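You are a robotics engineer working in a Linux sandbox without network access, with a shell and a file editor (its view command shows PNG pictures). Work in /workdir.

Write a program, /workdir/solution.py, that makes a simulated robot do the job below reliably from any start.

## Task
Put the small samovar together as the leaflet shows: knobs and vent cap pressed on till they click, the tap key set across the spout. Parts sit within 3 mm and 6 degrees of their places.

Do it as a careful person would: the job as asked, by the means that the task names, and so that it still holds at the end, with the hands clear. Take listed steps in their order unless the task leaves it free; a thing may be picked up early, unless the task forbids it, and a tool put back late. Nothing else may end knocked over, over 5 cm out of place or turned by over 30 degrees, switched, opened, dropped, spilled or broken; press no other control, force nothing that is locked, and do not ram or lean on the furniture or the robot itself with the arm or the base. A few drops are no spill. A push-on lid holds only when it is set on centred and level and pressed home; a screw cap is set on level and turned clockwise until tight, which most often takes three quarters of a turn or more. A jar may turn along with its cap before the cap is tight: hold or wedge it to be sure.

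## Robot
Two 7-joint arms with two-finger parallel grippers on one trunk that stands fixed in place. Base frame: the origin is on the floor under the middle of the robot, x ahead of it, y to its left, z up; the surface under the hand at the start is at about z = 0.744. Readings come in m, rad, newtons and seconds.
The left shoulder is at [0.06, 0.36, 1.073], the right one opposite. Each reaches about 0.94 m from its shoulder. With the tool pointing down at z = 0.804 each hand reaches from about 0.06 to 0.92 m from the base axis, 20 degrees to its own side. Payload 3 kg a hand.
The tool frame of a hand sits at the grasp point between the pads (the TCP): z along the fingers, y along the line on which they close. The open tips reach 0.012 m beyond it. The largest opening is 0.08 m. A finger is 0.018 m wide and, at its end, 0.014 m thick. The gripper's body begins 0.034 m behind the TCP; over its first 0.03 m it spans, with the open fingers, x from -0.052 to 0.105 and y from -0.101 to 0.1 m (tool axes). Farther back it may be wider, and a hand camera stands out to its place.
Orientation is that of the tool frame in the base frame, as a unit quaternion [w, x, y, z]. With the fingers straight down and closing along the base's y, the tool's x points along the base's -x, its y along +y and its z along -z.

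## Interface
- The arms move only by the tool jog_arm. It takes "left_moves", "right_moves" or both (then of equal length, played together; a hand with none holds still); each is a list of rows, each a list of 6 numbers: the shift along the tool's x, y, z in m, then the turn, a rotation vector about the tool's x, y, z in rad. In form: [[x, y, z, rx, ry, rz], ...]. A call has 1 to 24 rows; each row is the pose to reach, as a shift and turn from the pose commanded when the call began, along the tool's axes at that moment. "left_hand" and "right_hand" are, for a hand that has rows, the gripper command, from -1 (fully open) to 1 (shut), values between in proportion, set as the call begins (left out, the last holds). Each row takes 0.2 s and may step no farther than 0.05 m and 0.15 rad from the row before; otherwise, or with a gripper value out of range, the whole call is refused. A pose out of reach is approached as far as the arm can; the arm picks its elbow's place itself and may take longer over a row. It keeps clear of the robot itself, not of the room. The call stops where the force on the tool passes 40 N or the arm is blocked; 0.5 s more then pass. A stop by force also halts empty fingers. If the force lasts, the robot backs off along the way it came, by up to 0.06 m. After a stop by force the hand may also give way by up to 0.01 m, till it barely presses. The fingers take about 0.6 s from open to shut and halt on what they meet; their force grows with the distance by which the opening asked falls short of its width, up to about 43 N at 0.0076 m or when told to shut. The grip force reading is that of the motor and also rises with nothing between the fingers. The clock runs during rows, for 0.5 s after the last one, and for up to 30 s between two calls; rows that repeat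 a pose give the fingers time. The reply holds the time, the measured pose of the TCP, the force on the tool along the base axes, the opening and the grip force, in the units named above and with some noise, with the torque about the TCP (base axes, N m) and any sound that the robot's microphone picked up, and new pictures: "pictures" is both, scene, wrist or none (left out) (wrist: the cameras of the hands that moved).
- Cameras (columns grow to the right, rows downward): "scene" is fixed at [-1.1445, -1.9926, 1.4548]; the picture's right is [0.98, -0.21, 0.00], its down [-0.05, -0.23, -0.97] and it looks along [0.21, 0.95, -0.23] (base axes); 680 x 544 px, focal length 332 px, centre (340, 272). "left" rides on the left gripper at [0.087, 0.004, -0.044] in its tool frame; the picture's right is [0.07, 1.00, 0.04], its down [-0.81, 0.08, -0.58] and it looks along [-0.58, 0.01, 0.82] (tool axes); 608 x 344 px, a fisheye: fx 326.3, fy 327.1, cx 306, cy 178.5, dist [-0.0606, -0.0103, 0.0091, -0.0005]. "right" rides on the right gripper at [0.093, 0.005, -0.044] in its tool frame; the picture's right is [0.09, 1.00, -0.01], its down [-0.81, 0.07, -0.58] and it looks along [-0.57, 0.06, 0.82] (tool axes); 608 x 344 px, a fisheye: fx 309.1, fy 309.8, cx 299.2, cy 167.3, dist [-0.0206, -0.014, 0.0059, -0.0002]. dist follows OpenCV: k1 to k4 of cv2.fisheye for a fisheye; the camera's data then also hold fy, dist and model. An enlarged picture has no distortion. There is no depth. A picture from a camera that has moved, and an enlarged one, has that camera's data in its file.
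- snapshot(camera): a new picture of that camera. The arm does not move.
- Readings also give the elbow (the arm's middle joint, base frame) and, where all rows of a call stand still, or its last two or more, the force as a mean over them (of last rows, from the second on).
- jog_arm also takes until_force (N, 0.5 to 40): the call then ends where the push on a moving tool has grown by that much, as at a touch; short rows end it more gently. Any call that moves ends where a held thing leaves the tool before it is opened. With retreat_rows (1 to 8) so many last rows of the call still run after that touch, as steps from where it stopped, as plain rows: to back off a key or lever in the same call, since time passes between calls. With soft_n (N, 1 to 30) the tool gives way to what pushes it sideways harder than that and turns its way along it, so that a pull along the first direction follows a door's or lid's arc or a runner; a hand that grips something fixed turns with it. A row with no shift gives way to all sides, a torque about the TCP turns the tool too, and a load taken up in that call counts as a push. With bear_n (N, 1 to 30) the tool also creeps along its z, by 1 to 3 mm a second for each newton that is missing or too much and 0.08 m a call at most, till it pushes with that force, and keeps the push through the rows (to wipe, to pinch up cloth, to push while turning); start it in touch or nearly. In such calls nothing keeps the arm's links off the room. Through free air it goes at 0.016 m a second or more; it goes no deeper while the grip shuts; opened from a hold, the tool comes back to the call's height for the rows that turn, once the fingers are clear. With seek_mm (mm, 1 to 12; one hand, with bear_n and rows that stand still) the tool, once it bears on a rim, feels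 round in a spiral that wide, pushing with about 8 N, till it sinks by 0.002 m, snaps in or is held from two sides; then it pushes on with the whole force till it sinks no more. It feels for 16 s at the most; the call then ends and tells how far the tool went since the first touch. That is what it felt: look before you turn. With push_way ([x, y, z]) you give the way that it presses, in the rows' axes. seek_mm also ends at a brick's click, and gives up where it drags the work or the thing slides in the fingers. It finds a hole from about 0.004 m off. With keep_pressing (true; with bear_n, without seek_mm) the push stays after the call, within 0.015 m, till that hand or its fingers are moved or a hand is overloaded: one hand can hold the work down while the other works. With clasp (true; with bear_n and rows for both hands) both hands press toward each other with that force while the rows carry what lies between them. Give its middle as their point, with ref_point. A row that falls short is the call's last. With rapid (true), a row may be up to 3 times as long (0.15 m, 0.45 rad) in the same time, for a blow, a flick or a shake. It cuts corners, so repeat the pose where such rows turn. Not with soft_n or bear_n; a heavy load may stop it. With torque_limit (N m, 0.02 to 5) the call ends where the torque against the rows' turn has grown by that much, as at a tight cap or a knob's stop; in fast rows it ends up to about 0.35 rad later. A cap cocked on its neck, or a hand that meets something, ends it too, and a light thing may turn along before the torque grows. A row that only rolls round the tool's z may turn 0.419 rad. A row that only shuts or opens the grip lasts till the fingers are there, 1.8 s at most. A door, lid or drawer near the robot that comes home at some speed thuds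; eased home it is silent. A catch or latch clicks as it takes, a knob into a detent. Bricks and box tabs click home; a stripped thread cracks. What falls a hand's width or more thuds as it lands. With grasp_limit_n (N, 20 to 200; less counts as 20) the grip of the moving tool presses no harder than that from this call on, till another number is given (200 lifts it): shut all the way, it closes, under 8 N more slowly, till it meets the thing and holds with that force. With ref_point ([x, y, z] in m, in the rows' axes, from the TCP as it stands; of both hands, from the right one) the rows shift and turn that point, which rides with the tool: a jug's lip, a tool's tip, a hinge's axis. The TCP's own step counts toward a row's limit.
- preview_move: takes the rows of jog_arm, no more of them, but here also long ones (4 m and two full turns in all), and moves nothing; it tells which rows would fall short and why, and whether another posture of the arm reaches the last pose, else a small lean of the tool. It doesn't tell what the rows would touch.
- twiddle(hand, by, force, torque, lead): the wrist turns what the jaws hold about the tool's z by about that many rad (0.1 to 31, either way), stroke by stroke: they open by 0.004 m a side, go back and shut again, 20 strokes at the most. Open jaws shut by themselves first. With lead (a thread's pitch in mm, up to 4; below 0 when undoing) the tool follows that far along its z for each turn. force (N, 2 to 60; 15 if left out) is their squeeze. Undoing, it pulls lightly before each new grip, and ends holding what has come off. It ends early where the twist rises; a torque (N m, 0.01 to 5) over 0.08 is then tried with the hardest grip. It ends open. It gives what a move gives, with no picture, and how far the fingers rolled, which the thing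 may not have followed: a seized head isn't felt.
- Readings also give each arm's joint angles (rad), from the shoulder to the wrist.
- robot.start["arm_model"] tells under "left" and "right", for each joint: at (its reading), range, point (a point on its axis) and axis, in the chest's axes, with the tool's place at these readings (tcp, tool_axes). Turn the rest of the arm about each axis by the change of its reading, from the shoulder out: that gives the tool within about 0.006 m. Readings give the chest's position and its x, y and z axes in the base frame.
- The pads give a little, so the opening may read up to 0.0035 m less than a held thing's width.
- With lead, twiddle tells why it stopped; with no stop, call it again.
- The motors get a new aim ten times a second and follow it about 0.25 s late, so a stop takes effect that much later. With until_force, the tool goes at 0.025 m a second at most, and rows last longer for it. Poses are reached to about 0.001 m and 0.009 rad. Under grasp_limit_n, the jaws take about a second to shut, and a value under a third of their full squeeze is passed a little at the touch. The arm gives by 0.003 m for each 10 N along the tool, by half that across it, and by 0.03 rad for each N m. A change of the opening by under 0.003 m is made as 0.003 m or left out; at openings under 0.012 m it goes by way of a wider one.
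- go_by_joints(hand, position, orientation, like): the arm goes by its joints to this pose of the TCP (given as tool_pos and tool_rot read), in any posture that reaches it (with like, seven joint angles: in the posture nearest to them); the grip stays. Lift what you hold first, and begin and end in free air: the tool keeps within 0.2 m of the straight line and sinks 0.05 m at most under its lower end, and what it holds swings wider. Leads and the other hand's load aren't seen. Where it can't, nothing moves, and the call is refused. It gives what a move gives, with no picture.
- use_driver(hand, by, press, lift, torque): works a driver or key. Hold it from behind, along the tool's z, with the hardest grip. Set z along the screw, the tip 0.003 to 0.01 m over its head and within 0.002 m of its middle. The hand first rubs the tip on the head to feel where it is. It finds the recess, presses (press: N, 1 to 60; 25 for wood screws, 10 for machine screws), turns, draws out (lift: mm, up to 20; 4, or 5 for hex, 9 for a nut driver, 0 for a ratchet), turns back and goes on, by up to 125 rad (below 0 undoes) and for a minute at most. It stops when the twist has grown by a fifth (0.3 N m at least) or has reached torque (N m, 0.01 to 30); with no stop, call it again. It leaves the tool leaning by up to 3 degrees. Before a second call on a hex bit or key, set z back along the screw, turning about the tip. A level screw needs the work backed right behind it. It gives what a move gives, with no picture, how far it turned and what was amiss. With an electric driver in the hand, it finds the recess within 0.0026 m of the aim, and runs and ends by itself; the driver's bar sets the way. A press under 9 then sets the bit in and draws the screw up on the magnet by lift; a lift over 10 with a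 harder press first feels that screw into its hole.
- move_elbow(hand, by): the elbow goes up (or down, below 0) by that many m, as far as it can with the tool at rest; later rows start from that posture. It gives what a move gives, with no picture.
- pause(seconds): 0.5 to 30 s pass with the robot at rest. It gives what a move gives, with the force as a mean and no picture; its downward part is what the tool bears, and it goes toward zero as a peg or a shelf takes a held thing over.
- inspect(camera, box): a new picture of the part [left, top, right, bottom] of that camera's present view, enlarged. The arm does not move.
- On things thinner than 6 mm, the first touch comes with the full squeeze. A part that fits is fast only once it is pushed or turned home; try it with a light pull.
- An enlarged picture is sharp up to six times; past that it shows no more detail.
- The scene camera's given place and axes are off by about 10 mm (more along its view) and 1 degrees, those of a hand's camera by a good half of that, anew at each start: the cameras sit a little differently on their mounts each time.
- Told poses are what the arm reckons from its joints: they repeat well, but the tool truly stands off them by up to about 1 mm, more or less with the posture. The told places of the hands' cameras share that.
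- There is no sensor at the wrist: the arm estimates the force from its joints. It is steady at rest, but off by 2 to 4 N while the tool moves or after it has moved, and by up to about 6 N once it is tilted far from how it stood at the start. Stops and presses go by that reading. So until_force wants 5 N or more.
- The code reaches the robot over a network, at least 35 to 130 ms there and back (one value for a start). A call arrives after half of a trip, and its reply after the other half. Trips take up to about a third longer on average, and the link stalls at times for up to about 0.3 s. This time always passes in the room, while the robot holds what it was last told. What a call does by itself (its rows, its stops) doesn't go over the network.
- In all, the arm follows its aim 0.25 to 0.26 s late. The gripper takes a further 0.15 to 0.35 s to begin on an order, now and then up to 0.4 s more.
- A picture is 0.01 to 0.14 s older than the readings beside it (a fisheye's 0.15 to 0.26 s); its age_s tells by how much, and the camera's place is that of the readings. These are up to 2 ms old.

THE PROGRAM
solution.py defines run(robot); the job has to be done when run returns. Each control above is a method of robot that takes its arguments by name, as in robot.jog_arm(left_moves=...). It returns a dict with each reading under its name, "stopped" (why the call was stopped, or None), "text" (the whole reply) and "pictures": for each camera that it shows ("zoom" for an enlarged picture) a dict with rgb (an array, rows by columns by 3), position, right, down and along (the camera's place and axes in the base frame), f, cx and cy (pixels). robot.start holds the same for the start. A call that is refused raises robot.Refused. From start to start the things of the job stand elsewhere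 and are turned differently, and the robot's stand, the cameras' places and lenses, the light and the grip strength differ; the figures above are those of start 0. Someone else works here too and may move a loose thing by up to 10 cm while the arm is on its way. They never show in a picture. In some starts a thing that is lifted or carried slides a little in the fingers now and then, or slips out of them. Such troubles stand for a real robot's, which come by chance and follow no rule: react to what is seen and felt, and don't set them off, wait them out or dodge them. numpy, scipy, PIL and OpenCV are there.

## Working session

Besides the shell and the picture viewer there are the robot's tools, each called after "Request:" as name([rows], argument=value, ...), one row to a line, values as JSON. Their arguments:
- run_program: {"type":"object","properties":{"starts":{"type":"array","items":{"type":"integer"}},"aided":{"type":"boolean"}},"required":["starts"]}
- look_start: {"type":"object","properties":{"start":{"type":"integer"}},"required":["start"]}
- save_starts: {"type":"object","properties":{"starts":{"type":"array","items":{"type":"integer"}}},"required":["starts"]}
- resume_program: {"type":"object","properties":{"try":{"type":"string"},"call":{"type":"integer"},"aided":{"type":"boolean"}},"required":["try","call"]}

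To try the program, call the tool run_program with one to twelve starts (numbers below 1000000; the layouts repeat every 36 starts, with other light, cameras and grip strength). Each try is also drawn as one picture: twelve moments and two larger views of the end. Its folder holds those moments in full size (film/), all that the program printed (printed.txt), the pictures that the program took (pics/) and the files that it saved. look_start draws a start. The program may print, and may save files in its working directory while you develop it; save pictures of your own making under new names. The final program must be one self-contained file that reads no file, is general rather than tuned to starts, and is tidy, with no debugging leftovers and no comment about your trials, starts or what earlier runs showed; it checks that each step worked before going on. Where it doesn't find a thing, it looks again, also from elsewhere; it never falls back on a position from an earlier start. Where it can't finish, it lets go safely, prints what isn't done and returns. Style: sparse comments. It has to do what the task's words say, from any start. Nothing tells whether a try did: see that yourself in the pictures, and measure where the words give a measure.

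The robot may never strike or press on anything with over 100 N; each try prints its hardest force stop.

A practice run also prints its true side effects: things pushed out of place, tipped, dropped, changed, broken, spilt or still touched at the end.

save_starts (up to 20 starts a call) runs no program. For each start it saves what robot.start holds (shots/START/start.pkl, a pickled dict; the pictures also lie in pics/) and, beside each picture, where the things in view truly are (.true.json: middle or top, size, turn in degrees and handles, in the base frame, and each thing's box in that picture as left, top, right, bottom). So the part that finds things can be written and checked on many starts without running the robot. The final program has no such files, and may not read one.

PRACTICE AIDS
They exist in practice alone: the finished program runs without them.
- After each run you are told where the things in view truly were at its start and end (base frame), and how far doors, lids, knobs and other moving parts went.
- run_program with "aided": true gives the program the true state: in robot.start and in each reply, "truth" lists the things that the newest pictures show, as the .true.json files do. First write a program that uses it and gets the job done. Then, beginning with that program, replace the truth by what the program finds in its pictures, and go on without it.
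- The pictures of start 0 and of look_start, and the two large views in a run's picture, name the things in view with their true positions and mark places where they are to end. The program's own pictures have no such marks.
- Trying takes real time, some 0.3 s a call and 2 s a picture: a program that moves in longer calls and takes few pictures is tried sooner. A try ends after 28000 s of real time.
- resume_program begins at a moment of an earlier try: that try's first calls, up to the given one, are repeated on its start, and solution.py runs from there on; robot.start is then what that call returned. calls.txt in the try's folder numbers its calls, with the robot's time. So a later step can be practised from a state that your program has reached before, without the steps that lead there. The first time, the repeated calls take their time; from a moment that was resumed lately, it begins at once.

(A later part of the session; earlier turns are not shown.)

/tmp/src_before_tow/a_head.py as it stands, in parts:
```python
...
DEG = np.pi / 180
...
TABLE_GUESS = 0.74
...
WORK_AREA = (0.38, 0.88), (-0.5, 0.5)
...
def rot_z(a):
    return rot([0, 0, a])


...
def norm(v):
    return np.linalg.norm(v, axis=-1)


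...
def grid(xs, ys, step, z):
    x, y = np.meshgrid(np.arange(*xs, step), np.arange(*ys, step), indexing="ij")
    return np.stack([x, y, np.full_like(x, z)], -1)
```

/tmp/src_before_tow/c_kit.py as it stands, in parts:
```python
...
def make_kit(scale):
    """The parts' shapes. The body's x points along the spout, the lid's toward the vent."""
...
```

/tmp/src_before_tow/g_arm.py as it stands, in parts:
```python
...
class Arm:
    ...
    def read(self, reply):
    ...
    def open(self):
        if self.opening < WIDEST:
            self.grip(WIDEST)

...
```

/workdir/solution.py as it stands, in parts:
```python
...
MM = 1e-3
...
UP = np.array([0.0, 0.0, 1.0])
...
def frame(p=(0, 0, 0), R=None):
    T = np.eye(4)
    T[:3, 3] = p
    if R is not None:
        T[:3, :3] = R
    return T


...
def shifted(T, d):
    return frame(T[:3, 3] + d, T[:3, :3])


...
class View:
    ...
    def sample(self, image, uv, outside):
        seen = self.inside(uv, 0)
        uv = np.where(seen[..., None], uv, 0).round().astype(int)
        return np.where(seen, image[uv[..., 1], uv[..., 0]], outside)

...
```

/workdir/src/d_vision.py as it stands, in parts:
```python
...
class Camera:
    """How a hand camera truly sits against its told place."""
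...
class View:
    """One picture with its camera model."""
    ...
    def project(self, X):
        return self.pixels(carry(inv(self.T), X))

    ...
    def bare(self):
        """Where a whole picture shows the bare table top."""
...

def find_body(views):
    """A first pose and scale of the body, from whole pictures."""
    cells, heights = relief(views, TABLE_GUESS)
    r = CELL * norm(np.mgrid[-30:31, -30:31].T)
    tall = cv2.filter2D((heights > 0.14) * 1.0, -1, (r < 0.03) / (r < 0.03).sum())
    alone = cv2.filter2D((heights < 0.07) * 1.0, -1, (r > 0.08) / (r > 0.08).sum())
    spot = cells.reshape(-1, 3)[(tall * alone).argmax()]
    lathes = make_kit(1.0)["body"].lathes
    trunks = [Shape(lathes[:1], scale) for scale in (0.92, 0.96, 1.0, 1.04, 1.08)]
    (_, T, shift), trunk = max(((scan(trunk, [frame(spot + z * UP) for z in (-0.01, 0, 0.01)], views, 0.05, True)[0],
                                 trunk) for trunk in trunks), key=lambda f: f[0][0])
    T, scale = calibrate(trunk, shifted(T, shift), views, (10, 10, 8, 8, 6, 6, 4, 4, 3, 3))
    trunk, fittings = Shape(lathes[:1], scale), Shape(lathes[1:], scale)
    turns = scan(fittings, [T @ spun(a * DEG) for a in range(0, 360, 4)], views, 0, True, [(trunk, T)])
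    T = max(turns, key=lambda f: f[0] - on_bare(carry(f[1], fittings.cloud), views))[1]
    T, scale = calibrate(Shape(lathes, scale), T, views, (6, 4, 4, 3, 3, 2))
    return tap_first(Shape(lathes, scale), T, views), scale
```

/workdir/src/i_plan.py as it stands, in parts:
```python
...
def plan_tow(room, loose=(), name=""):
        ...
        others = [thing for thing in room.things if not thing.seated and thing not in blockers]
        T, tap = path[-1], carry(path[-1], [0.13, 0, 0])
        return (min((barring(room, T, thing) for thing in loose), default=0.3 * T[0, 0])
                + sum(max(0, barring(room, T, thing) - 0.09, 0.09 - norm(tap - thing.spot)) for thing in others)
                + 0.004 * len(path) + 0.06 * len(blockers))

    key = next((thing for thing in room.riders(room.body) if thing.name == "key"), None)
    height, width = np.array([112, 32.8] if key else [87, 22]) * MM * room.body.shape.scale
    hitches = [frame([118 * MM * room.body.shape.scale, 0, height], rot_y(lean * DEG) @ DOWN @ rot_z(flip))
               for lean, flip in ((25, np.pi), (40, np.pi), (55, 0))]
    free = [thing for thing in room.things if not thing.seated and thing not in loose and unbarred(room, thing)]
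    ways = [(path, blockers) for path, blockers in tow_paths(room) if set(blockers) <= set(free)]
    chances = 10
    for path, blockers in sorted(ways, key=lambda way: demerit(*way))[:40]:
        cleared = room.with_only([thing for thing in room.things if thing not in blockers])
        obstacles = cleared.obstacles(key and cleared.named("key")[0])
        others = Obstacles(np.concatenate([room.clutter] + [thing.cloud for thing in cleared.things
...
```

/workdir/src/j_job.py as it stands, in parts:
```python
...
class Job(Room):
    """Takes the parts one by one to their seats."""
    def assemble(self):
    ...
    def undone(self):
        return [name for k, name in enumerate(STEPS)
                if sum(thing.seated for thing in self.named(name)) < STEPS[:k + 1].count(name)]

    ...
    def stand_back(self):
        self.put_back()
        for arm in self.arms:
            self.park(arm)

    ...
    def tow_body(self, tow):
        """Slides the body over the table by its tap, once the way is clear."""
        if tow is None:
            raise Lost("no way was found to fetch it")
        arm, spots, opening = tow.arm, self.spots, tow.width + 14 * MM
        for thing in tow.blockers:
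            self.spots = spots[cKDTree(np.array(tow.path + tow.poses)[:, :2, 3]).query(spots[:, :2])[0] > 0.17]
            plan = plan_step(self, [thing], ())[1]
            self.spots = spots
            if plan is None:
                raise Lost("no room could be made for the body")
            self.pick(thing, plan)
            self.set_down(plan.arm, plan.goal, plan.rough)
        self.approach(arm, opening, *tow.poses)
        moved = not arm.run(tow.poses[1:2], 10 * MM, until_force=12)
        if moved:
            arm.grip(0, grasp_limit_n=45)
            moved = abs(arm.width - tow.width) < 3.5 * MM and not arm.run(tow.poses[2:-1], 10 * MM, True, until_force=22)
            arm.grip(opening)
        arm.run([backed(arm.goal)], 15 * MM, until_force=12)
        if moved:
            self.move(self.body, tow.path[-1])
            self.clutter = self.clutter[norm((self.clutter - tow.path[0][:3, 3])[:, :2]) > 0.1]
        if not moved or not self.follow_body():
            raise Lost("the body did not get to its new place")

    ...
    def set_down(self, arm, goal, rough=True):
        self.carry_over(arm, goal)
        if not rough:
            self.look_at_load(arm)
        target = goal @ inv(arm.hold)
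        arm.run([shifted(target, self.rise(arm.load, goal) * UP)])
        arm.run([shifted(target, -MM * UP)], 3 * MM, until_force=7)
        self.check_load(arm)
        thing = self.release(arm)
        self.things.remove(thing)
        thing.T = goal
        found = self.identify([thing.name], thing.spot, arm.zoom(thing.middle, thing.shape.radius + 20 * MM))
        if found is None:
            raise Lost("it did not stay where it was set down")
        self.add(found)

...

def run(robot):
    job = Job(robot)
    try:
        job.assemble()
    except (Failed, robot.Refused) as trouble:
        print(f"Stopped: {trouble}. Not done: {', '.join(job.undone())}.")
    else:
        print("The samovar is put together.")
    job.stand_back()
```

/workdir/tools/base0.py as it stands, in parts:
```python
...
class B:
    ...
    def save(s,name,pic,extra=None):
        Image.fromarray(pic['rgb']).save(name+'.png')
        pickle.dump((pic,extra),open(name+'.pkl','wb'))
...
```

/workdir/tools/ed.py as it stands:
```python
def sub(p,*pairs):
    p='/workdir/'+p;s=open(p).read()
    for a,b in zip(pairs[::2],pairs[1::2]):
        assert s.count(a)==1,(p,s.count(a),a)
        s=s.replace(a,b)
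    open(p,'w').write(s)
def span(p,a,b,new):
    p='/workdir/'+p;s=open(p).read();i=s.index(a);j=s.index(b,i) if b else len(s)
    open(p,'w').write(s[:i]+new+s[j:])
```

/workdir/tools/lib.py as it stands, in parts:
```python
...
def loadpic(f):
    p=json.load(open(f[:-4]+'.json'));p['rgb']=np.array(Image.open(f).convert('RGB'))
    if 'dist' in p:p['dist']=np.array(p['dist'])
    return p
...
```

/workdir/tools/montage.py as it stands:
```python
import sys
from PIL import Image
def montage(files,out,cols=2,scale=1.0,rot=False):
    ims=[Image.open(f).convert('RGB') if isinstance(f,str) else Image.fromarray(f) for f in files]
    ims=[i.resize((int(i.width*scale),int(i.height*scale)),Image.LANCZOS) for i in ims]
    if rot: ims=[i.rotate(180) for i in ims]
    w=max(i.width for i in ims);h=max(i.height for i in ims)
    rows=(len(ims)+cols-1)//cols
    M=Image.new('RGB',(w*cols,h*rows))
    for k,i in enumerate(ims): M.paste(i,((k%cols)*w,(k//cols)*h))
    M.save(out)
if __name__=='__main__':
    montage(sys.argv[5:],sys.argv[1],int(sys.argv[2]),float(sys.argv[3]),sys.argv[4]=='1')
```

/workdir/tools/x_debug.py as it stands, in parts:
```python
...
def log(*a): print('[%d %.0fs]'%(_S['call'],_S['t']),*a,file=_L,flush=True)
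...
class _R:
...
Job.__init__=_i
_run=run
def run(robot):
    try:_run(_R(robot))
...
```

```bash
cd /workdir/runs; f(){ grep -v "go_ \|None None\|take_stock\|search_seats\|follow_body" $1/log.txt | sed 's/F \[[^]]*\]//' | cut -c1-170; }; f 026_start52 | awk '/plan key/{p=1} p' | head -48; echo; f 026_start52 | grep -B12 -A3 "fit FAILED it is not in the fingers" | tail -16;  f 026_start3 | grep -B3 -A3 "found no way to it"
```

```text
[86 179s]   plan key [ 0.8788 -0.2008  0.7734] -> [0.512  0.128  0.7481] True right cost 10.1 lean 20/20 2.7s
[93 214s]   fit001 pick key sup 0.81 d=[ 0.1  0.4 -0. ] r=[ 0.  -0.   0.4]
[93 214s] identify key 0.82 [ 0.8789 -0.2003  0.7734] tilt 0
[96 219s]     jog r grasp=45 [0.8793, -0.2008, 0.7856]  w 0.0271 30.4 
[103 238s]     jog r until=7 [0.5128, 0.1281, 0.7851]  w 0.0271 30.5 
[107 242s] fit FAILED it did not stay where it was set down
[144 321s] identify key 0.78 [0.532  0.134  0.7559] tilt 100
[144 321s]   plan key [0.532  0.134  0.7559] -> [ 0.6281 -0.1354  0.8181] False left cost 5.2 lean 45/55 0.3s
[148 331s]   fit004 pick key sup 0.78 d=[ 0.2  0.3 -0. ] r=[ 0.  -0.  -0.2]
[148 331s] identify key 0.77 [0.5322 0.1343 0.7559] tilt 99
[152 338s]     jog l grasp=45 [0.5368, 0.1423, 0.762]  w 0.029 30.2 
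[154 342s]     jog l  [0.5557, 0.0805, 0.7909]  w 0.0 23.5 stopped in row 11 (left hand): the held thing left the tool
[155 343s] fit FAILED it is not in the fingers
[195 436s] identify key 0.79 [0.5617 0.0699 0.7559] tilt 99
[195 436s]   plan key [0.5617 0.0699 0.7559] -> [ 0.6281 -0.1355  0.8181] False right cost 6.5 lean 25/74 0.3s
[203 465s]   fit007 pick key sup 0.68 d=[ 1.3  1.8 -0. ] r=[ 0.  0. -0.]
[203 465s] identify key 0.68 [0.5632 0.0717 0.7559] tilt 99
[207 472s]     jog r grasp=45 [0.5679, 0.0771, 0.7625]  w 0.029 29.7 
[212 485s]   fit008 look_at_seat body sup 0.67 d=[ 0.4  0.8 -0.1] r=[-0. -0.  0.]
[213 485s]   fit009 look_at_load key sup 0.83 d=[ 1.2 -0.8 -2.5] r=[ 0.8 -0.3  0.3]
[215 489s]     jog r until=7 [0.621, -0.1292, 0.8515]  w 0.029 30.5 stopped in row 11 (right hand): TOUCH
[219 493s]   fit010 look_at_result key sup 0.78 d=[-0.1  0.8  0.1] r=[-0.  -0.1  0.3]
[219 493s] fit key 
[219 493s]   plan basket [ 0.6295 -0.0612  0.7767] -> [ 0.7311 -0.1707  0.9028] False right cost 0.9 lean 10/10 0.9s
[224 507s]   fit011 pick basket sup 0.83 d=[-0.4  0.  -0. ] r=[ 0. -0.  0.]
[224 507s] identify basket 0.83 [ 0.629  -0.0612  0.7767] tilt 0
[227 512s]     jog r grasp=45 [0.6283, -0.061, 0.809]  w 0.0302 29.6 
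[231 519s]   fit012 look_at_seat body sup 0.83 d=[-0.3 -0.7  0.4] r=[-0. -0. -0.]
[232 519s]   fit013 look_at_load basket sup 0.87 d=[ 0.3  0.5 -0.7] r=[0.5 0.1 0.1]
[234 524s]     jog r until=7 [0.7296, -0.1721, 0.9645]  w 0.0302 29.7 stopped in row 16 (right hand): TOUCH
[238 528s]   fit014 look_at_result basket sup 0.86 d=[ 0.1 -0.6  0.1] r=[-0.  0.  0.]
[238 528s] fit basket 
[238 528s]   plan lid [0.7615 0.1845 0.7615] -> [ 0.7308 -0.1714  0.9069] False left cost 2.4 lean 20/20 0.9s
[245 551s]   fit015 pick lid sup 0.81 d=[ 0. -1. -0.] r=[ 0.  -0.   0.3]
[245 551s] identify lid 0.81 [0.7615 0.1835 0.7615] tilt 0
[248 556s]     jog l grasp=45 [0.7618, 0.1843, 0.7773]  w 0.0403 30.2 
[253 566s]   fit016 look_at_seat body sup 0.83 d=[ 0.1 -0.5 -0.1] r=[ 0. -0.  0.]
[254 566s]   fit017 look_at_load lid sup 0.81 d=[ 0.5  0.  -0.5] r=[-0.1 -0.1 -0.1]
[258 573s]     jog l until=7 [0.7298, -0.1711, 0.9362]  w 0.0403 30.0 stopped in row 16 (left hand): TOUCH
[262 577s]   fit018 look_at_result lid sup 0.81 d=[-0.1 -0.1 -0.4] r=[ 0.1  0.1 -0.4]
[262 577s] fit lid 
[262 577s]   plan knob [ 0.7196 -0.4645  0.7563] -> [ 0.7162 -0.2127  0.9184] False right cost 5.3 lean 25/65 5.0s
[270 606s]   fit019 pick knob sup 0.77 d=[ 0.6 -1.  -0. ] r=[ 0.   0.  -0.6]
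[270 606s] identify knob 0.76 [ 0.7201 -0.4655  0.7563] tilt 90
[273 611s]     jog r grasp=45 [0.7225, -0.4702, 0.7645]  w 0.0158 29.8 
[278 624s]   fit020 look_at_seat lid sup 0.87 d=[-0.5  1.  -0. ] r=[ 0.  -0.   0.3]
[279 624s]   fit021 look_at_load knob sup 0.90 d=[ 0.5  1.  -1.2] r=[ 0.1 -0.5 -0.2]
[282 628s]     jog r until=7 [0.7174, -0.2208, 0.9371]  w 0.0158 29.7 stopped in row 8 (right hand): TOUCH

[278 624s]   fit020 look_at_seat lid sup 0.87 d=[-0.5  1.  -0. ] r=[ 0.  -0.   0.3]
[279 624s]   fit021 look_at_load knob sup 0.90 d=[ 0.5  1.  -1.2] r=[ 0.1 -0.5 -0.2]
[282 628s]     jog r until=7 [0.7174, -0.2208, 0.9371]  w 0.0158 29.7 stopped in row 8 (right hand): TOUCH
[282 628s]   press short 2.0
[285 633s]     jog r  [0.7175, -0.2206, 0.9356]  w 0.0158 29.6 heard: snap
[286 634s]   pressed True d=[0.2 0.2 0.6] r=[-0.   0.1 -0. ] [0.7 2.4 4.7]
[288 636s] fit knob 
[288 636s]   plan knob [ 0.7706 -0.3701  0.7563] -> [ 0.4781 -0.02    0.7563] False right cost 1.7 lean 10/10 3.4s
[293 651s]   fit022 pick knob sup 0.83 d=[-0.8  0.3 -0. ] r=[-0.   0.  -0.1]
[293 651s] identify knob 0.83 [ 0.7698 -0.3699  0.7563] tilt 90
[296 656s]     jog r grasp=45 [0.7674, -0.3712, 0.7631]  w 0.0158 29.8 
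[299 662s]     jog r  [0.7731, -0.3653, 0.8865]  w 0.0 23.5 heard: thud | stopped in row 4 (right hand): the held thing left the tool
[300 663s] fit FAILED it is not in the fingers
[337 728s] identify knob 0.87 [ 0.8641 -0.3881  0.7563] tilt 90
[337 728s]   plan knob [ 0.8641 -0.3881  0.7563] -> [ 0.7435 -0.1293  0.9185] False right cost 5.7 lean 25/65 2.1s
[343 741s]   fit025 pick knob sup 0.88 d=[-0.6  0.8 -0. ] r=[ 0.  0. -0.]
[246 558s]     jog r until=7 [0.5184, -0.1517, 0.7595]  w 0.018 43.8 stopped in row 8 (right hand): TOUCH
[250 562s] identify knob 0.83 [ 0.5206 -0.1498  0.7538] tilt 90
[250 562s]   plan knob [ 0.5206 -0.1498  0.7538] -> [0.6329 0.0899 0.9393] False left cost 5.8 lean 15/75 2.1s
[253 575s] fit FAILED the arm found no way to it
[253 575s]   plan knob [ 0.5206 -0.1498  0.7538] -> [0.6329 0.0899 0.9393] False left cost 6.7 lean 30/60 1.5s
[260 597s]   fit022 pick knob sup 0.91 d=[0.5 0.8 0. ] r=[0. 0. 0.]
[260 597s] identify knob 0.91 [ 0.5211 -0.149   0.7538] tilt 90
```

```bash
cd /workdir/runs; for d in 01[3-9]* 02*; do [ -f $d/log.txt ] && awk -v d=$d '/ plan /{p=$4} /grasp=/{t=$2} /left the tool/{print d,p,t,$2,$5,$6,$7}' $d/log.txt; done; cat */printed.txt | sort | uniq -c | sort -rn | head -40
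```

```text
013_start2 lid 427s] 429s] [0.5703, 0.2639, 0.8989]
013_start2 lid 560s] 561s] [0.5724, 0.2657, 0.8188]
013_start8 lid 282s] 285s] [0.6956, 0.2535, 0.9272]
013_start8 knob 382s] 391s] [0.4625, 0.1626, 1.1128]
014_start0 key 164s] 167s] [0.7677, -0.4389, 0.8831]
014_start8 basket 225s] 226s] [0.5169, -0.0448, 0.8365]
014_start8 knob 423s] 427s] [0.5772, -0.1295, 0.9123]
015_start0 damper 404s] 406s] [0.5426, -0.1964, 0.7911]
015_start2 cap 572s] 575s] [0.6798, 0.2325, 0.7836]
015_start2 cap 1012s] 1013s] [0.523, -0.0025, 0.7855]
015_start4 key 274s] 275s] [0.453, -0.0367, 0.7955]
015_start4 key 955s] 960s] [0.4506, -0.0167, 0.808]
015_start5 knob 353s] 356s] [0.6584, -0.0986, 0.8582]
017_start2 knob 399s] 402s] [0.4178, -0.1097, 0.7841]
017_start2 crown 710s] 711s] [0.8731, -0.276, 0.825]
017_start2 crown 710s] 712s] [0.8708, -0.2733, 0.8293]
017_start4 knob 437s] 441s] [0.6149, 0.3903, 0.7842]
017_start4 damper 630s] 635s] [0.6768, -0.0607, 0.8593]
017_start5 key 191s] 193s] [0.7108, -0.1877, 0.8208]
019_start12 key 323s] 328s] [0.4844, 0.1988, 1.0099]
019_start16 key 441s] 442s] [0.5139, 0.1274, 0.8037]
019_start16 key 576s] 586s] [0.4606, -0.0963, 1.0483]
019_start16 key 924s] 930s] [0.5497, -0.17, 0.8102]
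022_start12 key 252s] 257s] [0.485, 0.1977, 1.0212]
022_start12 knob 595s] 609s] [0.4067, 0.0709, 0.8703]
022_start15 knob 214s] 219s] [0.724, 0.0122, 0.9778]
022_start15 knob 288s] 294s] [0.7268, 0.0114, 0.978]
022_start15 knob 362s] 368s] [0.7286, 0.0135, 0.9777]
026_start52 key 338s] 342s] [0.5557, 0.0805, 0.7909]
026_start52 knob 656s] 662s] [0.7731, -0.3653, 0.8865]
     34 The samovar is put together.
     29 knob: it is no longer where it was
     20 lid: no way was found to bring it to its seat
     17 knob: it does not sit right
     11 key: it is not in the fingers
     10 cap: no way was found to bring it to its seat
      9 knob: the body did not get to its new place
      9 key: it is not to be seen
      9 [{'name': 'samovar lid ring', 'centre': [0.765, -0.013, 0.758], 'size': [0.129, 0.129, 0.028], 'yaw': 3.0, 'tilt': 0, 'foot_top_z': [0.744, 0.772]}]
      8 knob: it is not in the fingers
      6 knob: it is not to be seen
      5 key: no way was found to bring it to its seat
      3 lid: it is not in the fingers
      3 lid: it is no longer where it was
      3 damper: the right arm was stopped on its way
      3 damper: the body did not get to its new place
      3 damper: no way was found to bring it to its seat
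      3 cap: it has shifted
      3 body: the body did not get to its new place
      3 body: no way was found to bring it to its seat
      3 ValueError: data must be of shape (n, m), where there are n points of dimension m
      3 Traceback (most recent call last):
      3 Stopped: the knob could not be fitted. Not done: knob, cap, damper, crown.
      3 CRASH <run_path>.Failed: still holding
      3   File "solution.py", line 947, in park
      3   File "solution.py", line 938, in go
      3   File "solution.py", line 907, in obstacles
      3   File "solution.py", line 832, in __init__
      3   File "solution.py", line 1098, in run
      3   File "scipy/spatial/_ckdtree.pyx", line 556, in scipy.spatial._ckdtree.cKDTree.__init__
      3   File "<frozen runpy>", line 88, in _run_code
      3   File "<frozen runpy>", line 203, in _run_module_as_main
      3     self.points, self.table, self.tree = points, table, cKDTree(points)
      3     return Obstacles(np.concatenate(points), self.table)
      3     if not self.go(arm, arm.home):
      3     found = self.route(arm, arm.goal, arm.q, goal, opening, self.obstacles(arm.load), load, margin)
      3     for arm in room.arms: room.park(arm)
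      3            ~~~~~~~^^^^^^^^^^^^^^^
```

```bash
cd /workdir/tools; cat build.py; python - <<'E'
from ed import *
sub('src/j_job.py','''not arm.run(tow.poses[2:-1], 10 * MM, True, until_force=22)''','''not arm.run(tow.poses[2:-1], 21 * MM, True)''',
'''        arm.run([shifted(target, -MM * UP)], 3 * MM, until_force=7)
''','''        arm.run([shifted(target, z * MM * UP) for z in np.arange(6.5, -1.1, -1.5)], 4 * MM, until_force=7)
''')
sub('src/i_plan.py','frame([118 * MM * room.body.shape.scale, 0, height]','frame([116 * MM * room.body.shape.scale, 0, height]')
span('src/j_job.py','def run(robot):',None,'''def run(robot):
    job = Job(robot)
    try:
        job.assemble()
    except Exception as trouble:
        print(f"Stopped: {trouble}. Not done: {', '.join(job.undone()) or 'the last checks'}.")
    else:
        print("The samovar is put together.")
    job.stand_back()
''')
E
cat > x_drop.py <<'E'
import random as _rn
_D=dict(left=None,todo=None)
_grasp=Job.grasp
def _g(s,thing,plan):
    if _D['todo'] is None:
        _D['r']=_rn.Random(int(s.table*1e6));_D['todo']=_D['r'].sample(DROPS,NDROP)
    _grasp(s,thing,plan)
    _D['left']=None
    if thing.name in _D['todo']:
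        _D['todo'].remove(thing.name);_D['left']=_D['r'].randint(*WHEN);_D['arm']=plan.arm;log('INJECT',thing.name,_D['left'])
Job.grasp=_g
_ga=_R.__getattr__
def _jog(s,**k):
    f=_ga(s,'jog_arm');a=_D.get('arm')
    if _D['left'] is None or a.name+'_moves' not in k: return f(**k)
    m=a.name+'_moves';n=len(k[m])
    if 'until_force' in k or a.name+'_hand' in k: _D['left']=0
    if _D['left']>n: _D['left']-=n;return f(**k)
    if _D['left']: f(**{**k,m:k[m][:_D['left']]})
    _D['left']=None
    f(**{m:[[0]*6]*2,a.name+'_hand':max(-1,1-2*(a.width+0.008)/0.08)})
    r=f(**{m:[[0]*6]*2,a.name+'_hand':1});r['stopped']='the held thing left the tool';log('DROPPED',r[a.name+'_tool_pos']);return r
_R.jog_arm=_jog
DROPS=['basket','lid','crown','damper','cap'];NDROP=3;WHEN=(4,34)
E
cd ..; python tools/build.py x_debug.py x_drop.py; tail -3 solution.py
```

```text
import sys,glob
src=''.join(open(f).read() for f in sorted(glob.glob('/workdir/src/*.py')))
for extra in sys.argv[1:]: src+='\n'+open('/workdir/tools/'+extra).read()
open('/workdir/solution.py','w').write(src.rstrip()+'\n')
compile(src,'solution.py','exec')
print(len(src.splitlines()),'lines')
2212 lines
    r=f(**{m:[[0]*6]*2,a.name+'_hand':1});r['stopped']='the held thing left the tool';log('DROPPED',r[a.name+'_tool_pos']);return r
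_R.jog_arm=_jog
DROPS=['basket','lid','crown','damper','cap'];NDROP=3;WHEN=(4,34)
```

```bash
cd /workdir/tools; python - <<'E'
from ed import *
sub('tools/x_debug.py','_run=run\n','''_asm=Job.assemble
def _a(s):
    try:_asm(s)
    except Failed: raise
    except Exception: log(_tb.format_exc());print('CRASH');raise
Job.assemble=_a
_run=run
''')
E
cd ..; python tools/build.py x_debug.py x_drop.py
```

```text
2218 lines
```

Request:
run_program(starts=[37,43,45,46,47,49,50,58], aided=true)

```text
start 37: the program ran to its end; ended at 181 s after 88 calls; force stops 0; side effects: none; picture: runs/027_start37/film.png
truly, at the start (base frame, m): trefoil tap key middle [0.633, -0.156, 0.777], turned 146.0 degrees; charcoal basket middle [0.481, 0.071, 0.781], turned -19.0 degrees; samovar lid ring middle [0.636, 0.422, 0.764], turned -124.0 degrees; chimney damper middle [0.493, 0.327, 0.762], turned 98.0 degrees; pierced crown middle [0.755, -0.313, 0.781], turned -123.0 degrees; black lid knob middle [0.747, -0.124, 0.759], turned -164.0 degrees; black lid knob middle [0.514, -0.173, 0.759], turned 102.0 degrees; copper vent cap middle [0.716, 0.262, 0.757], turned 27.0 degrees; samovar body middle [0.72, 0.04, 0.861], turned -55.0 degrees
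truly, at the end (base frame, m): trefoil tap key middle [0.633, -0.156, 0.777], turned 146.0 degrees; charcoal basket middle [0.481, 0.071, 0.781], turned -19.0 degrees; samovar lid ring middle [0.636, 0.422, 0.764], turned -124.0 degrees; chimney damper middle [0.493, 0.327, 0.762], turned 98.0 degrees; pierced crown middle [0.755, -0.313, 0.781], turned -123.0 degrees; black lid knob middle [0.747, -0.124, 0.759], turned -164.0 degrees; black lid knob middle [0.514, -0.173, 0.759], turned 102.0 degrees; copper vent cap middle [0.716, 0.262, 0.757], turned 27.0 degrees
Stopped: the body was not found. Not done: key, basket, lid, knob, knob, cap, damper, crown.

start 43: the program ran to its end; ended at 1993 s after 829 calls; force stops 0; side effects: none; picture: runs/027_start43/film.png
truly, at the start (base frame, m): trefoil tap key middle [0.675, -0.319, 0.772], turned -30.0 degrees; charcoal basket middle [0.429, 0.323, 0.776], turned 154.0 degrees; samovar lid ring middle [0.707, 0.307, 0.759], turned 73.0 degrees; chimney damper middle [0.682, 0.467, 0.757], turned -56.0 degrees; pierced crown middle [0.813, -0.128, 0.776], turned -43.0 degrees; black lid knob middle [0.602, -0.219, 0.753], turned -177.0 degrees; black lid knob middle [0.666, -0.129, 0.753], turned -145.0 degrees; copper vent cap middle [0.516, 0.111, 0.752], turned 24.0 degrees; samovar body middle [0.727, 0.106, 0.855], turned -104.0 degrees
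truly, at the end (base frame, m): trefoil tap key middle [0.382, -0.017, 0.849], turned -78.0 degrees; charcoal basket middle [0.499, 0.012, 0.946], turned 167.0 degrees; samovar lid ring middle [0.499, 0.012, 0.934], turned -76.0 degrees; chimney damper middle [0.5, 0.011, 0.983], turned -102.0 degrees; pierced crown middle [0.499, 0.011, 0.963], turned -15.0 degrees; black lid knob middle [0.51, -0.035, 0.943], turned -95.0 degrees; black lid knob middle [0.488, 0.058, 0.943], turned 115.0 degrees; copper vent cap middle [0.453, 0.0, 0.94], turned 55.0 degrees
basket: it is not in the fingers
lid: it is not in the fingers
knob: it is no longer where it was
knob: it is not to be seen
cap: it is not in the fingers
cap: it has shifted
The samovar is put together.

start 45: the program ran to its end; ended at 3091 s after 1094 calls; force stops 0; side effects: none; picture: runs/027_start45/film.png
truly, at the start (base frame, m): trefoil tap key middle [0.469, -0.236, 0.762], turned -170.0 degrees; charcoal basket middle [0.524, 0.017, 0.765], turned 146.0 degrees; samovar lid ring middle [0.665, 0.257, 0.75], turned 56.0 degrees; chimney damper middle [0.6, 0.14, 0.748], turned 150.0 degrees; pierced crown middle [0.823, -0.38, 0.765], turned 87.0 degrees; black lid knob middle [0.765, -0.187, 0.744], turned -172.0 degrees; black lid knob middle [0.551, 0.317, 0.744], turned 44.0 degrees; copper vent cap middle [0.492, -0.071, 0.743], turned -104.0 degrees; samovar body middle [0.752, -0.005, 0.838], turned -106.0 degrees; small samovar leaflet middle [0.91, 0.356, 0.873], turned -80.0 degrees
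truly, at the end (base frame, m): trefoil tap key middle [0.679, 0.015, 0.833], turned -105.0 degrees; charcoal basket middle [0.785, -0.014, 0.922], turned 131.0 degrees; samovar lid ring middle [0.629, 0.166, 0.75], turned 80.0 degrees; chimney damper middle [0.524, 0.122, 0.748], turned 97.0 degrees; pierced crown middle [0.823, -0.38, 0.765], turned 87.0 degrees; black lid knob middle [0.765, -0.187, 0.744], turned -172.0 degrees; black lid knob middle [0.551, 0.317, 0.744], turned 44.0 degrees; copper vent cap middle [0.492, -0.071, 0.743], turned -104.0 degrees
lid: it is no longer where it was
lid: it is not in the fingers
lid: it is not to be seen
lid: it is not to be seen
lid: it is not to be seen
lid: it is not to be seen
lid: it is not to be seen
lid: it is not to be seen
lid: it is not to be seen
lid: it is not to be seen
Stopped: the lid could not be fitted. Not done: lid, knob, knob, cap, damper, crown.

start 46: the program ran to its end; ended at 2995 s after 1040 calls; force stops 0; side effects: none; picture: runs/027_start46/film.png
truly, at the start (base frame, m): trefoil tap key middle [0.676, -0.258, 0.763], turned 20.0 degrees; charcoal basket middle [0.639, 0.096, 0.766], turned -91.0 degrees; samovar lid ring middle [0.712, 0.259, 0.751], turned -144.0 degrees; chimney damper middle [0.504, -0.081, 0.749], turned -78.0 degrees; pierced crown middle [0.802, -0.337, 0.766], turned -90.0 degrees; black lid knob middle [0.591, 0.053, 0.746], turned 113.0 degrees; black lid knob middle [0.755, 0.076, 0.746], turned -172.0 degrees; copper vent cap middle [0.473, -0.004, 0.744], turned 148.0 degrees; small samovar leaflet middle [0.942, 0.273, 0.869], turned -92.0 degrees; samovar body middle [0.645, -0.09, 0.839], turned -139.0 degrees
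truly, at the end (base frame, m): trefoil tap key middle [0.596, -0.033, 0.834], turned -139.0 degrees; charcoal basket middle [0.667, -0.115, 0.922], turned -110.0 degrees; samovar lid ring middle [0.696, 0.107, 0.751], turned 126.0 degrees; chimney damper middle [0.504, -0.081, 0.749], turned -78.0 degrees; pierced crown middle [0.802, -0.337, 0.766], turned -90.0 degrees; black lid knob middle [0.591, 0.053, 0.746], turned 113.0 degrees; black lid knob middle [0.78, 0.021, 0.746], turned -70.0 degrees; copper vent cap middle [0.473, -0.004, 0.744], turned 148.0 degrees
lid: it is not in the fingers
lid: it is not to be seen
lid: it is not to be seen
lid: it is not to be seen
lid: it is not to be seen
lid: it is not to be seen
lid: it is not to be seen
lid: it is not to be seen
lid: it is not to be seen
lid: it is not to be seen
Stopped: the lid could not be fitted. Not done: lid, knob, knob, cap, damper, crown.

start 47: the program ran to its end; ended at 1074 s after 546 calls; force stops 0; side effects: none; picture: runs/027_start47/film.png
truly, at the start (base frame, m): trefoil tap key middle [0.756, -0.27, 0.773], turned 98.0 degrees; charcoal basket middle [0.832, -0.342, 0.777], turned -174.0 degrees; samovar lid ring middle [0.625, 0.275, 0.76], turned 86.0 degrees; chimney damper middle [0.673, -0.308, 0.758], turned -151.0 degrees; pierced crown middle [0.478, 0.156, 0.777], turned -8.0 degrees; black lid knob middle [0.674, 0.11, 0.755], turned 43.0 degrees; black lid knob middle [0.474, 0.078, 0.755], turned 119.0 degrees; copper vent cap middle [0.551, -0.058, 0.753], turned -29.0 degrees; samovar body middle [0.657, -0.058, 0.855], turned -134.0 degrees
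truly, at the end (base frame, m): trefoil tap key middle [0.599, 0.0, 0.849], turned 46.0 degrees; charcoal basket middle [0.683, -0.083, 0.945], turned 178.0 degrees; samovar lid ring middle [0.683, -0.083, 0.932], turned -134.0 degrees; chimney damper middle [0.683, -0.083, 0.981], turned -150.0 degrees; pierced crown middle [0.683, -0.084, 0.962], turned -13.0 degrees; black lid knob middle [0.716, -0.05, 0.942], turned 76.0 degrees; black lid knob middle [0.65, -0.117, 0.942], turned -146.0 degrees; copper vent cap middle [0.649, -0.05, 0.938], turned -13.0 degrees
basket: it is not in the fingers
basket: it would not go in
cap: it is not in the fingers
crown: it is not in the fingers
The samovar is put together.

start 49: the program ran to its end; ended at 2742 s after 1036 calls; force stops 0; side effects: none; picture: runs/027_start49/film.png
truly, at the start (base frame, m): trefoil tap key middle [0.715, -0.279, 0.768], turned 153.0 degrees; charcoal basket middle [0.716, 0.06, 0.771], turned 119.0 degrees; samovar lid ring middle [0.708, 0.212, 0.755], turned 22.0 degrees; chimney damper middle [0.501, 0.107, 0.754], turned 150.0 degrees; pierced crown middle [0.705, -0.491, 0.771], turned -174.0 degrees; black lid knob middle [0.527, -0.283, 0.75], turned 88.0 degrees; black lid knob middle [0.491, -0.111, 0.75], turned -3.0 degrees; copper vent cap middle [0.58, 0.135, 0.749], turned 80.0 degrees; samovar body middle [0.731, -0.139, 0.844], turned -61.0 degrees; small samovar leaflet middle [0.952, 0.25, 0.873], turned -81.0 degrees
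truly, at the end (base frame, m): trefoil tap key middle [0.664, -0.177, 0.839], turned 118.0 degrees; charcoal basket middle [0.761, -0.124, 0.929], turned 88.0 degrees; samovar lid ring middle [0.784, 0.1, 0.755], turned 53.0 degrees; chimney damper middle [0.501, 0.107, 0.754], turned 150.0 degrees; pierced crown middle [0.705, -0.491, 0.771], turned -174.0 degrees; black lid knob middle [0.527, -0.283, 0.75], turned 88.0 degrees; black lid knob middle [0.491, -0.111, 0.75], turned -3.0 degrees; copper vent cap middle [0.58, 0.135, 0.749], turned 80.0 degrees
lid: it is not in the fingers
lid: it is not to be seen
lid: it is not to be seen
lid: it is not to be seen
lid: it is not to be seen
lid: it is not to be seen
lid: it is not to be seen
lid: it is not to be seen
lid: it is not to be seen
lid: it is not to be seen
Stopped: the lid could not be fitted. Not done: lid, knob, knob, cap, damper, crown.

start 50: the program ran to its end; ended at 3547 s after 1671 calls; force stops 0; side effects: none; picture: runs/027_start50/film.png
truly, at the start (base frame, m): trefoil tap key middle [0.694, -0.248, 0.776], turned 43.0 degrees; charcoal basket middle [0.733, 0.341, 0.78], turned -114.0 degrees; samovar lid ring middle [0.687, 0.176, 0.762], turned -80.0 degrees; chimney damper middle [0.721, -0.298, 0.76], turned 144.0 degrees; pierced crown middle [0.841, -0.325, 0.78], turned -57.0 degrees; black lid knob middle [0.381, 0.082, 0.756], turned 9.0 degrees; black lid knob middle [0.51, -0.105, 0.756], turned 15.0 degrees; copper vent cap middle [0.582, 0.224, 0.755], turned -107.0 degrees; samovar body middle [0.655, -0.057, 0.862], turned -83.0 degrees
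truly, at the end (base frame, m): trefoil tap key middle [0.589, -0.179, 0.856], turned -46.0 degrees; charcoal basket middle [0.678, -0.091, 0.958], turned -86.0 degrees; samovar lid ring middle [0.678, -0.09, 0.944], turned -45.0 degrees; chimney damper middle [0.519, 0.06, 0.758], turned -18.0 degrees; pierced crown middle [0.841, -0.325, 0.78], turned -57.0 degrees; black lid knob middle [0.643, -0.054, 0.955], turned 104.0 degrees; black lid knob middle [0.713, -0.125, 0.955], turned -87.0 degrees; copper vent cap middle [0.643, -0.125, 0.951], turned -123.0 degrees
basket: it is not in the fingers
basket: it is not to be seen
basket: it is not to be seen
basket: it is not to be seen
basket: it is not in the fingers
damper: it is not in the fingers
damper: it is no longer where it was
damper: it does not sit right
damper: it does not sit right
damper: it does not sit right
damper: it does not sit right
damper: it does not sit right
damper: it does not sit right
damper: it does not sit right
damper: it does not sit right
Stopped: the damper could not be fitted. Not done: damper, crown.

start 58: the program ran to its end; ended at 1055 s after 485 calls; force stops 0; side effects: none; picture: runs/027_start58/film.png
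truly, at the start (base frame, m): trefoil tap key middle [0.494, -0.31, 0.769], turned -148.0 degrees; charcoal basket middle [0.75, 0.075, 0.772], turned 49.0 degrees; samovar lid ring middle [0.701, 0.219, 0.756], turned -3.0 degrees; chimney damper middle [0.555, -0.393, 0.754], turned -176.0 degrees; pierced crown middle [0.905, -0.193, 0.772], turned 81.0 degrees; black lid knob middle [0.815, -0.536, 0.751], turned -36.0 degrees; black lid knob middle [0.596, 0.047, 0.751], turned -144.0 degrees; copper vent cap middle [0.449, 0.188, 0.75], turned -86.0 degrees; samovar body middle [0.683, -0.18, 0.846], turned -80.0 degrees
truly, at the end (base frame, m): trefoil tap key middle [0.397, -0.2, 0.841], turned 119.0 degrees; charcoal basket middle [0.495, -0.147, 0.932], turned 18.0 degrees; samovar lid ring middle [0.495, -0.146, 0.92], turned -61.0 degrees; chimney damper middle [0.495, -0.147, 0.966], turned -113.0 degrees; pierced crown middle [0.496, -0.145, 0.948], turned 110.0 degrees; black lid knob middle [0.517, -0.185, 0.929], turned -73.0 degrees; black lid knob middle [0.474, -0.107, 0.929], turned 89.0 degrees; copper vent cap middle [0.456, -0.167, 0.925], turned -115.0 degrees
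lid: it is not in the fingers
cap: it is not in the fingers
damper: it is not in the fingers
The samovar is put together.
```

```bash
cd /workdir/runs; cat 027_start37/log.txt | cut -c1-200 | head -30; ls 027_start37/pics | grep png | tr '\n' ' '; cd ../tools; cat > t32.py <<'E'
from lib import *
def ov(d,a=0,b=9999,cams=None):
    cams=cams or dict(left=Camera(),right=Camera())
    fs=[f for f in sorted(glob.glob(f'/workdir/runs/{d}/pics/*t.png'),key=lambda f:int(os.path.basename(f).split('_')[0])) if a<int(os.path.basename(f).split('_')[0])<b][:6]
    return [View(loadpic(f),cams[f[:-4].split('_')[-1]]) for f in fs]
def show(vs):
    ims=[]
    for v in vs:
        im=v.rgb.copy();m=v.bare();im[m]=im[m]*0.6+np.array([0,100,0]);ims.append(im)
    while len(ims)<6: ims.append(0*im)
    Image.fromarray(np.concatenate([np.concatenate(ims[k:k+2],1) for k in (0,2,4)])).save('/workdir/view/a.png')
if __name__=='__main__':
    vs=ov(sys.argv[1],int(sys.argv[2]));show(vs);print(find_body(vs))
E
python t32.py 027_start37 0
```

```text
[27 51s]     go_ r  [0.33, -0.5599, 1.1202] F [0.2, -2.8, -2.9] w 0.08 0.0 
[44 88s]     go_ l  [0.3298, 0.5601, 1.1199] F [-1.1, -0.4, 0.1] w 0.08 0.0 
[72 142s]     go_ l  [0.3301, 0.5602, 1.1197] F [0.4, -0.5, 0.2] w 0.08 0.1 
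[88 181s]     go_ r  [0.3295, -0.5595, 1.1201] F [0.8, -1.8, -1.1] w 0.08 0.1 
[88 181s] maxrss 319 cpu 14
000_left.png 000_right.png 000_scene.png 006_left.png 010_left.png 014_left.png 019_right.png 023_right.png 027_right.png 031_zoom.png 040_zoom.png 047_left.png 050_left.png 054_left.png 061_right.png 064_right.png 068_right.png 073_zoom.png 077_zoom.png 082_left.png 086_left.png 089_left.png 095_right.png 099_right.png 102_right.png 107_zoom.png (array([[ 0.7553, -0.6554,  0.    ,  0.1731],
       [ 0.6554,  0.7553,  0.    , -0.1798],
       [ 0.    ,  0.    ,  1.    ,  0.7416],
       [ 0.    ,  0.    ,  0.    ,  1.    ]]), np.float64(1.054035460243572))
```

View /workdir/view/a.png

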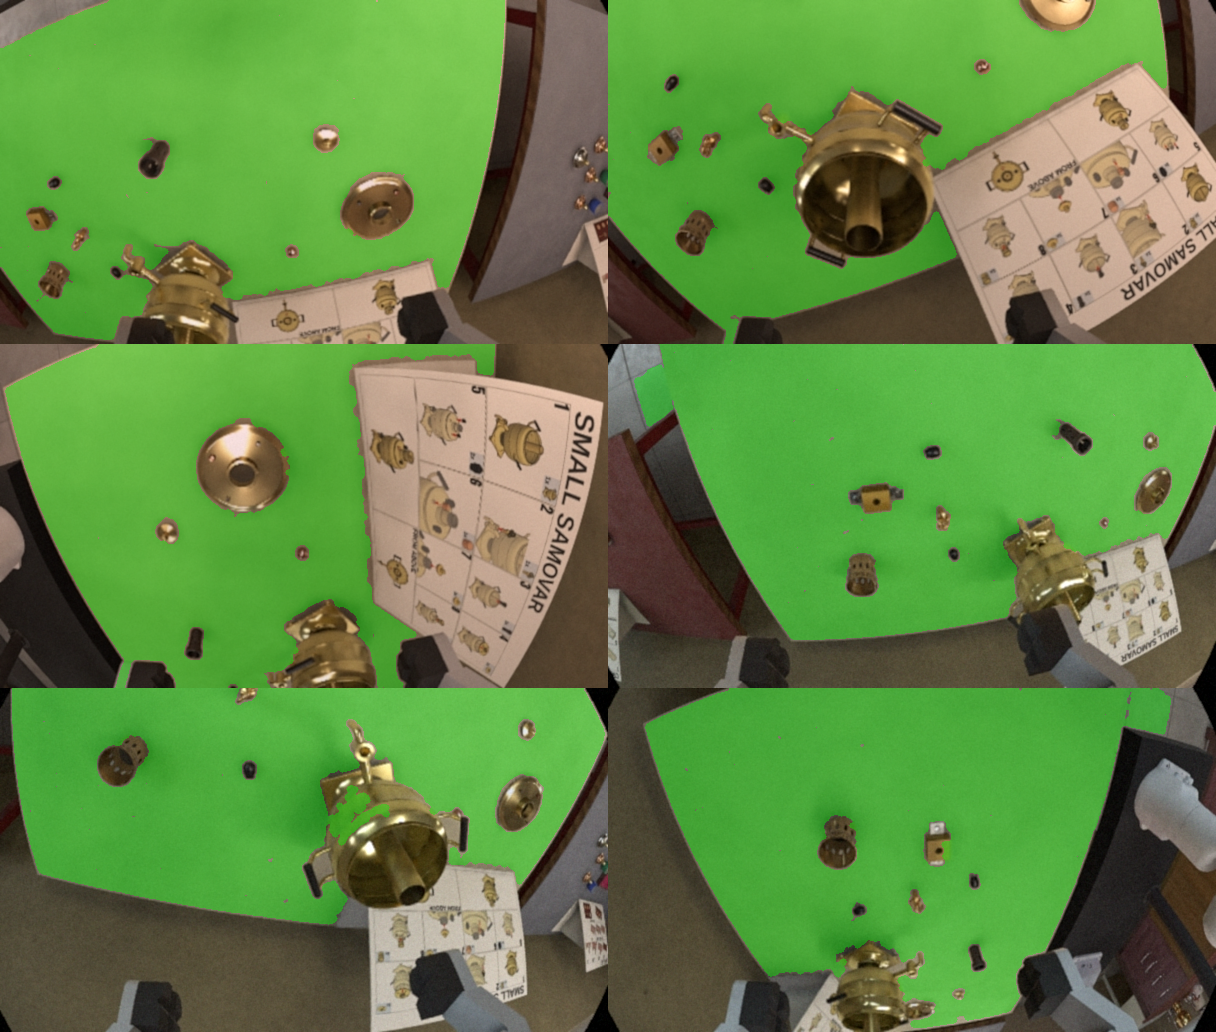

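```bash
cd /workdir/tools; python - <<'E'
from ed import *
span('src/d_vision.py','def find_body(views):','    lathes = make_kit(1.0)','''def body_spot(views):
    """The spot on the table that best holds something bulky with free room round it."""
    spots = grid(*WORK_AREA, 0.01, TABLE_GUESS).reshape(-1, 1, 3)

    def empty(radius, heights):
        ring = [radius * rot_z(a * DEG)[0] + z * UP for a in range(0, 360, 20) for z in heights]
        return sum(view.sample(view.bare(), view.project(spots + ring), False) for view in views)

    merit = (empty(0.115, (0.05, 0.11)) > 0).mean(1) - empty(0.05, (0.09, 0.12, 0.15)).mean(1)
    return spots[merit.argmax(), 0]


def find_body(views):
    """A first pose and scale of the body, from whole pictures."""
    spot = body_spot(views)
''')
E
cat > t33.py <<'E'
from t32 import *
import lib,inspect
src=open('/workdir/src/d_vision.py').read();a=src.index('def body_spot');b=src.index('def find_body')
exec(src[a:b].replace('return spots[merit.argmax(), 0]','return spots[:,0],merit').replace('body_spot','bs'))
for d in sorted(os.listdir('../runs')):
    if not(os.path.exists(f'../runs/{d}/state.pkl') or d=='027_start37') or d[:3] in('018','020','021','023','024','025') or d<'017':continue
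    T=pickle.load(open(f'../runs/{d}/state.pkl','rb'))['things'][0][1] if d!='027_start37' else frame([0.75,0.06,0.75])
    sp,m=bs(ov(d));e=norm((sp-T[:3,3])[:,:2])
    print(d,'err %.3f best %.2f other %.2f'%(e[m.argmax()],m.max(),m[e>0.08].max()))
E
python t33.py
```

```text
017_start10 err 0.008 best 1.00 other 0.53
017_start11 err 0.021 best 1.00 other 0.56
017_start2 err 0.015 best 1.00 other 0.56
017_start3 err 0.026 best 1.00 other 0.45
017_start4 err 0.019 best 1.00 other 0.39
017_start5 err 0.032 best 1.00 other 0.44
017_start6 err 0.004 best 1.00 other 0.50
017_start7 err 0.024 best 1.00 other 0.39
017_start9 err 0.016 best 1.00 other 0.37
019_start10 err 0.008 best 1.00 other 0.56
019_start12 err 0.015 best 1.00 other 0.51
019_start13 err 0.003 best 1.00 other 0.50
019_start14 err 0.004 best 1.00 other 0.51
019_start16 err 0.013 best 1.00 other 0.28
019_start17 err 0.015 best 1.00 other 0.56
019_start3 err 0.026 best 1.00 other 0.45
019_start9 err 0.016 best 1.00 other 0.36
022_start12 err 0.015 best 1.00 other 0.51
022_start15 err 0.009 best 1.00 other 0.42
022_start18 err 0.024 best 1.00 other 0.39
022_start19 err 0.017 best 1.00 other 0.53
022_start20 err 0.020 best 0.78 other 0.42
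022_start21 err 0.024 best 1.00 other 0.36
022_start22 err 0.014 best 0.98 other 0.55
022_start7 err 0.024 best 1.00 other 0.38
026_start15 err 0.009 best 1.00 other 0.42
026_start18 err 0.024 best 1.00 other 0.41
026_start19 err 0.017 best 1.00 other 0.51
026_start22 err 0.018 best 1.00 other 0.55
026_start3 err 0.026 best 1.00 other 0.45
026_start52 err 0.014 best 1.00 other 0.27
026_start55 err 0.031 best 1.00 other 0.44
026_start6 err 0.019 best 1.00 other 0.52
027_start37 err 0.022 best 0.86 other 0.50
027_start43 err 0.021 best 1.00 other 0.40
027_start45 err 0.016 best 1.00 other 0.38
027_start46 err 0.008 best 1.00 other 0.51
027_start47 err 0.015 best 1.00 other 0.51
027_start49 err 0.020 best 1.00 other 0.56
027_start50 err 0.007 best 1.00 other 0.47
027_start58 err 0.017 best 1.00 other 0.54
```

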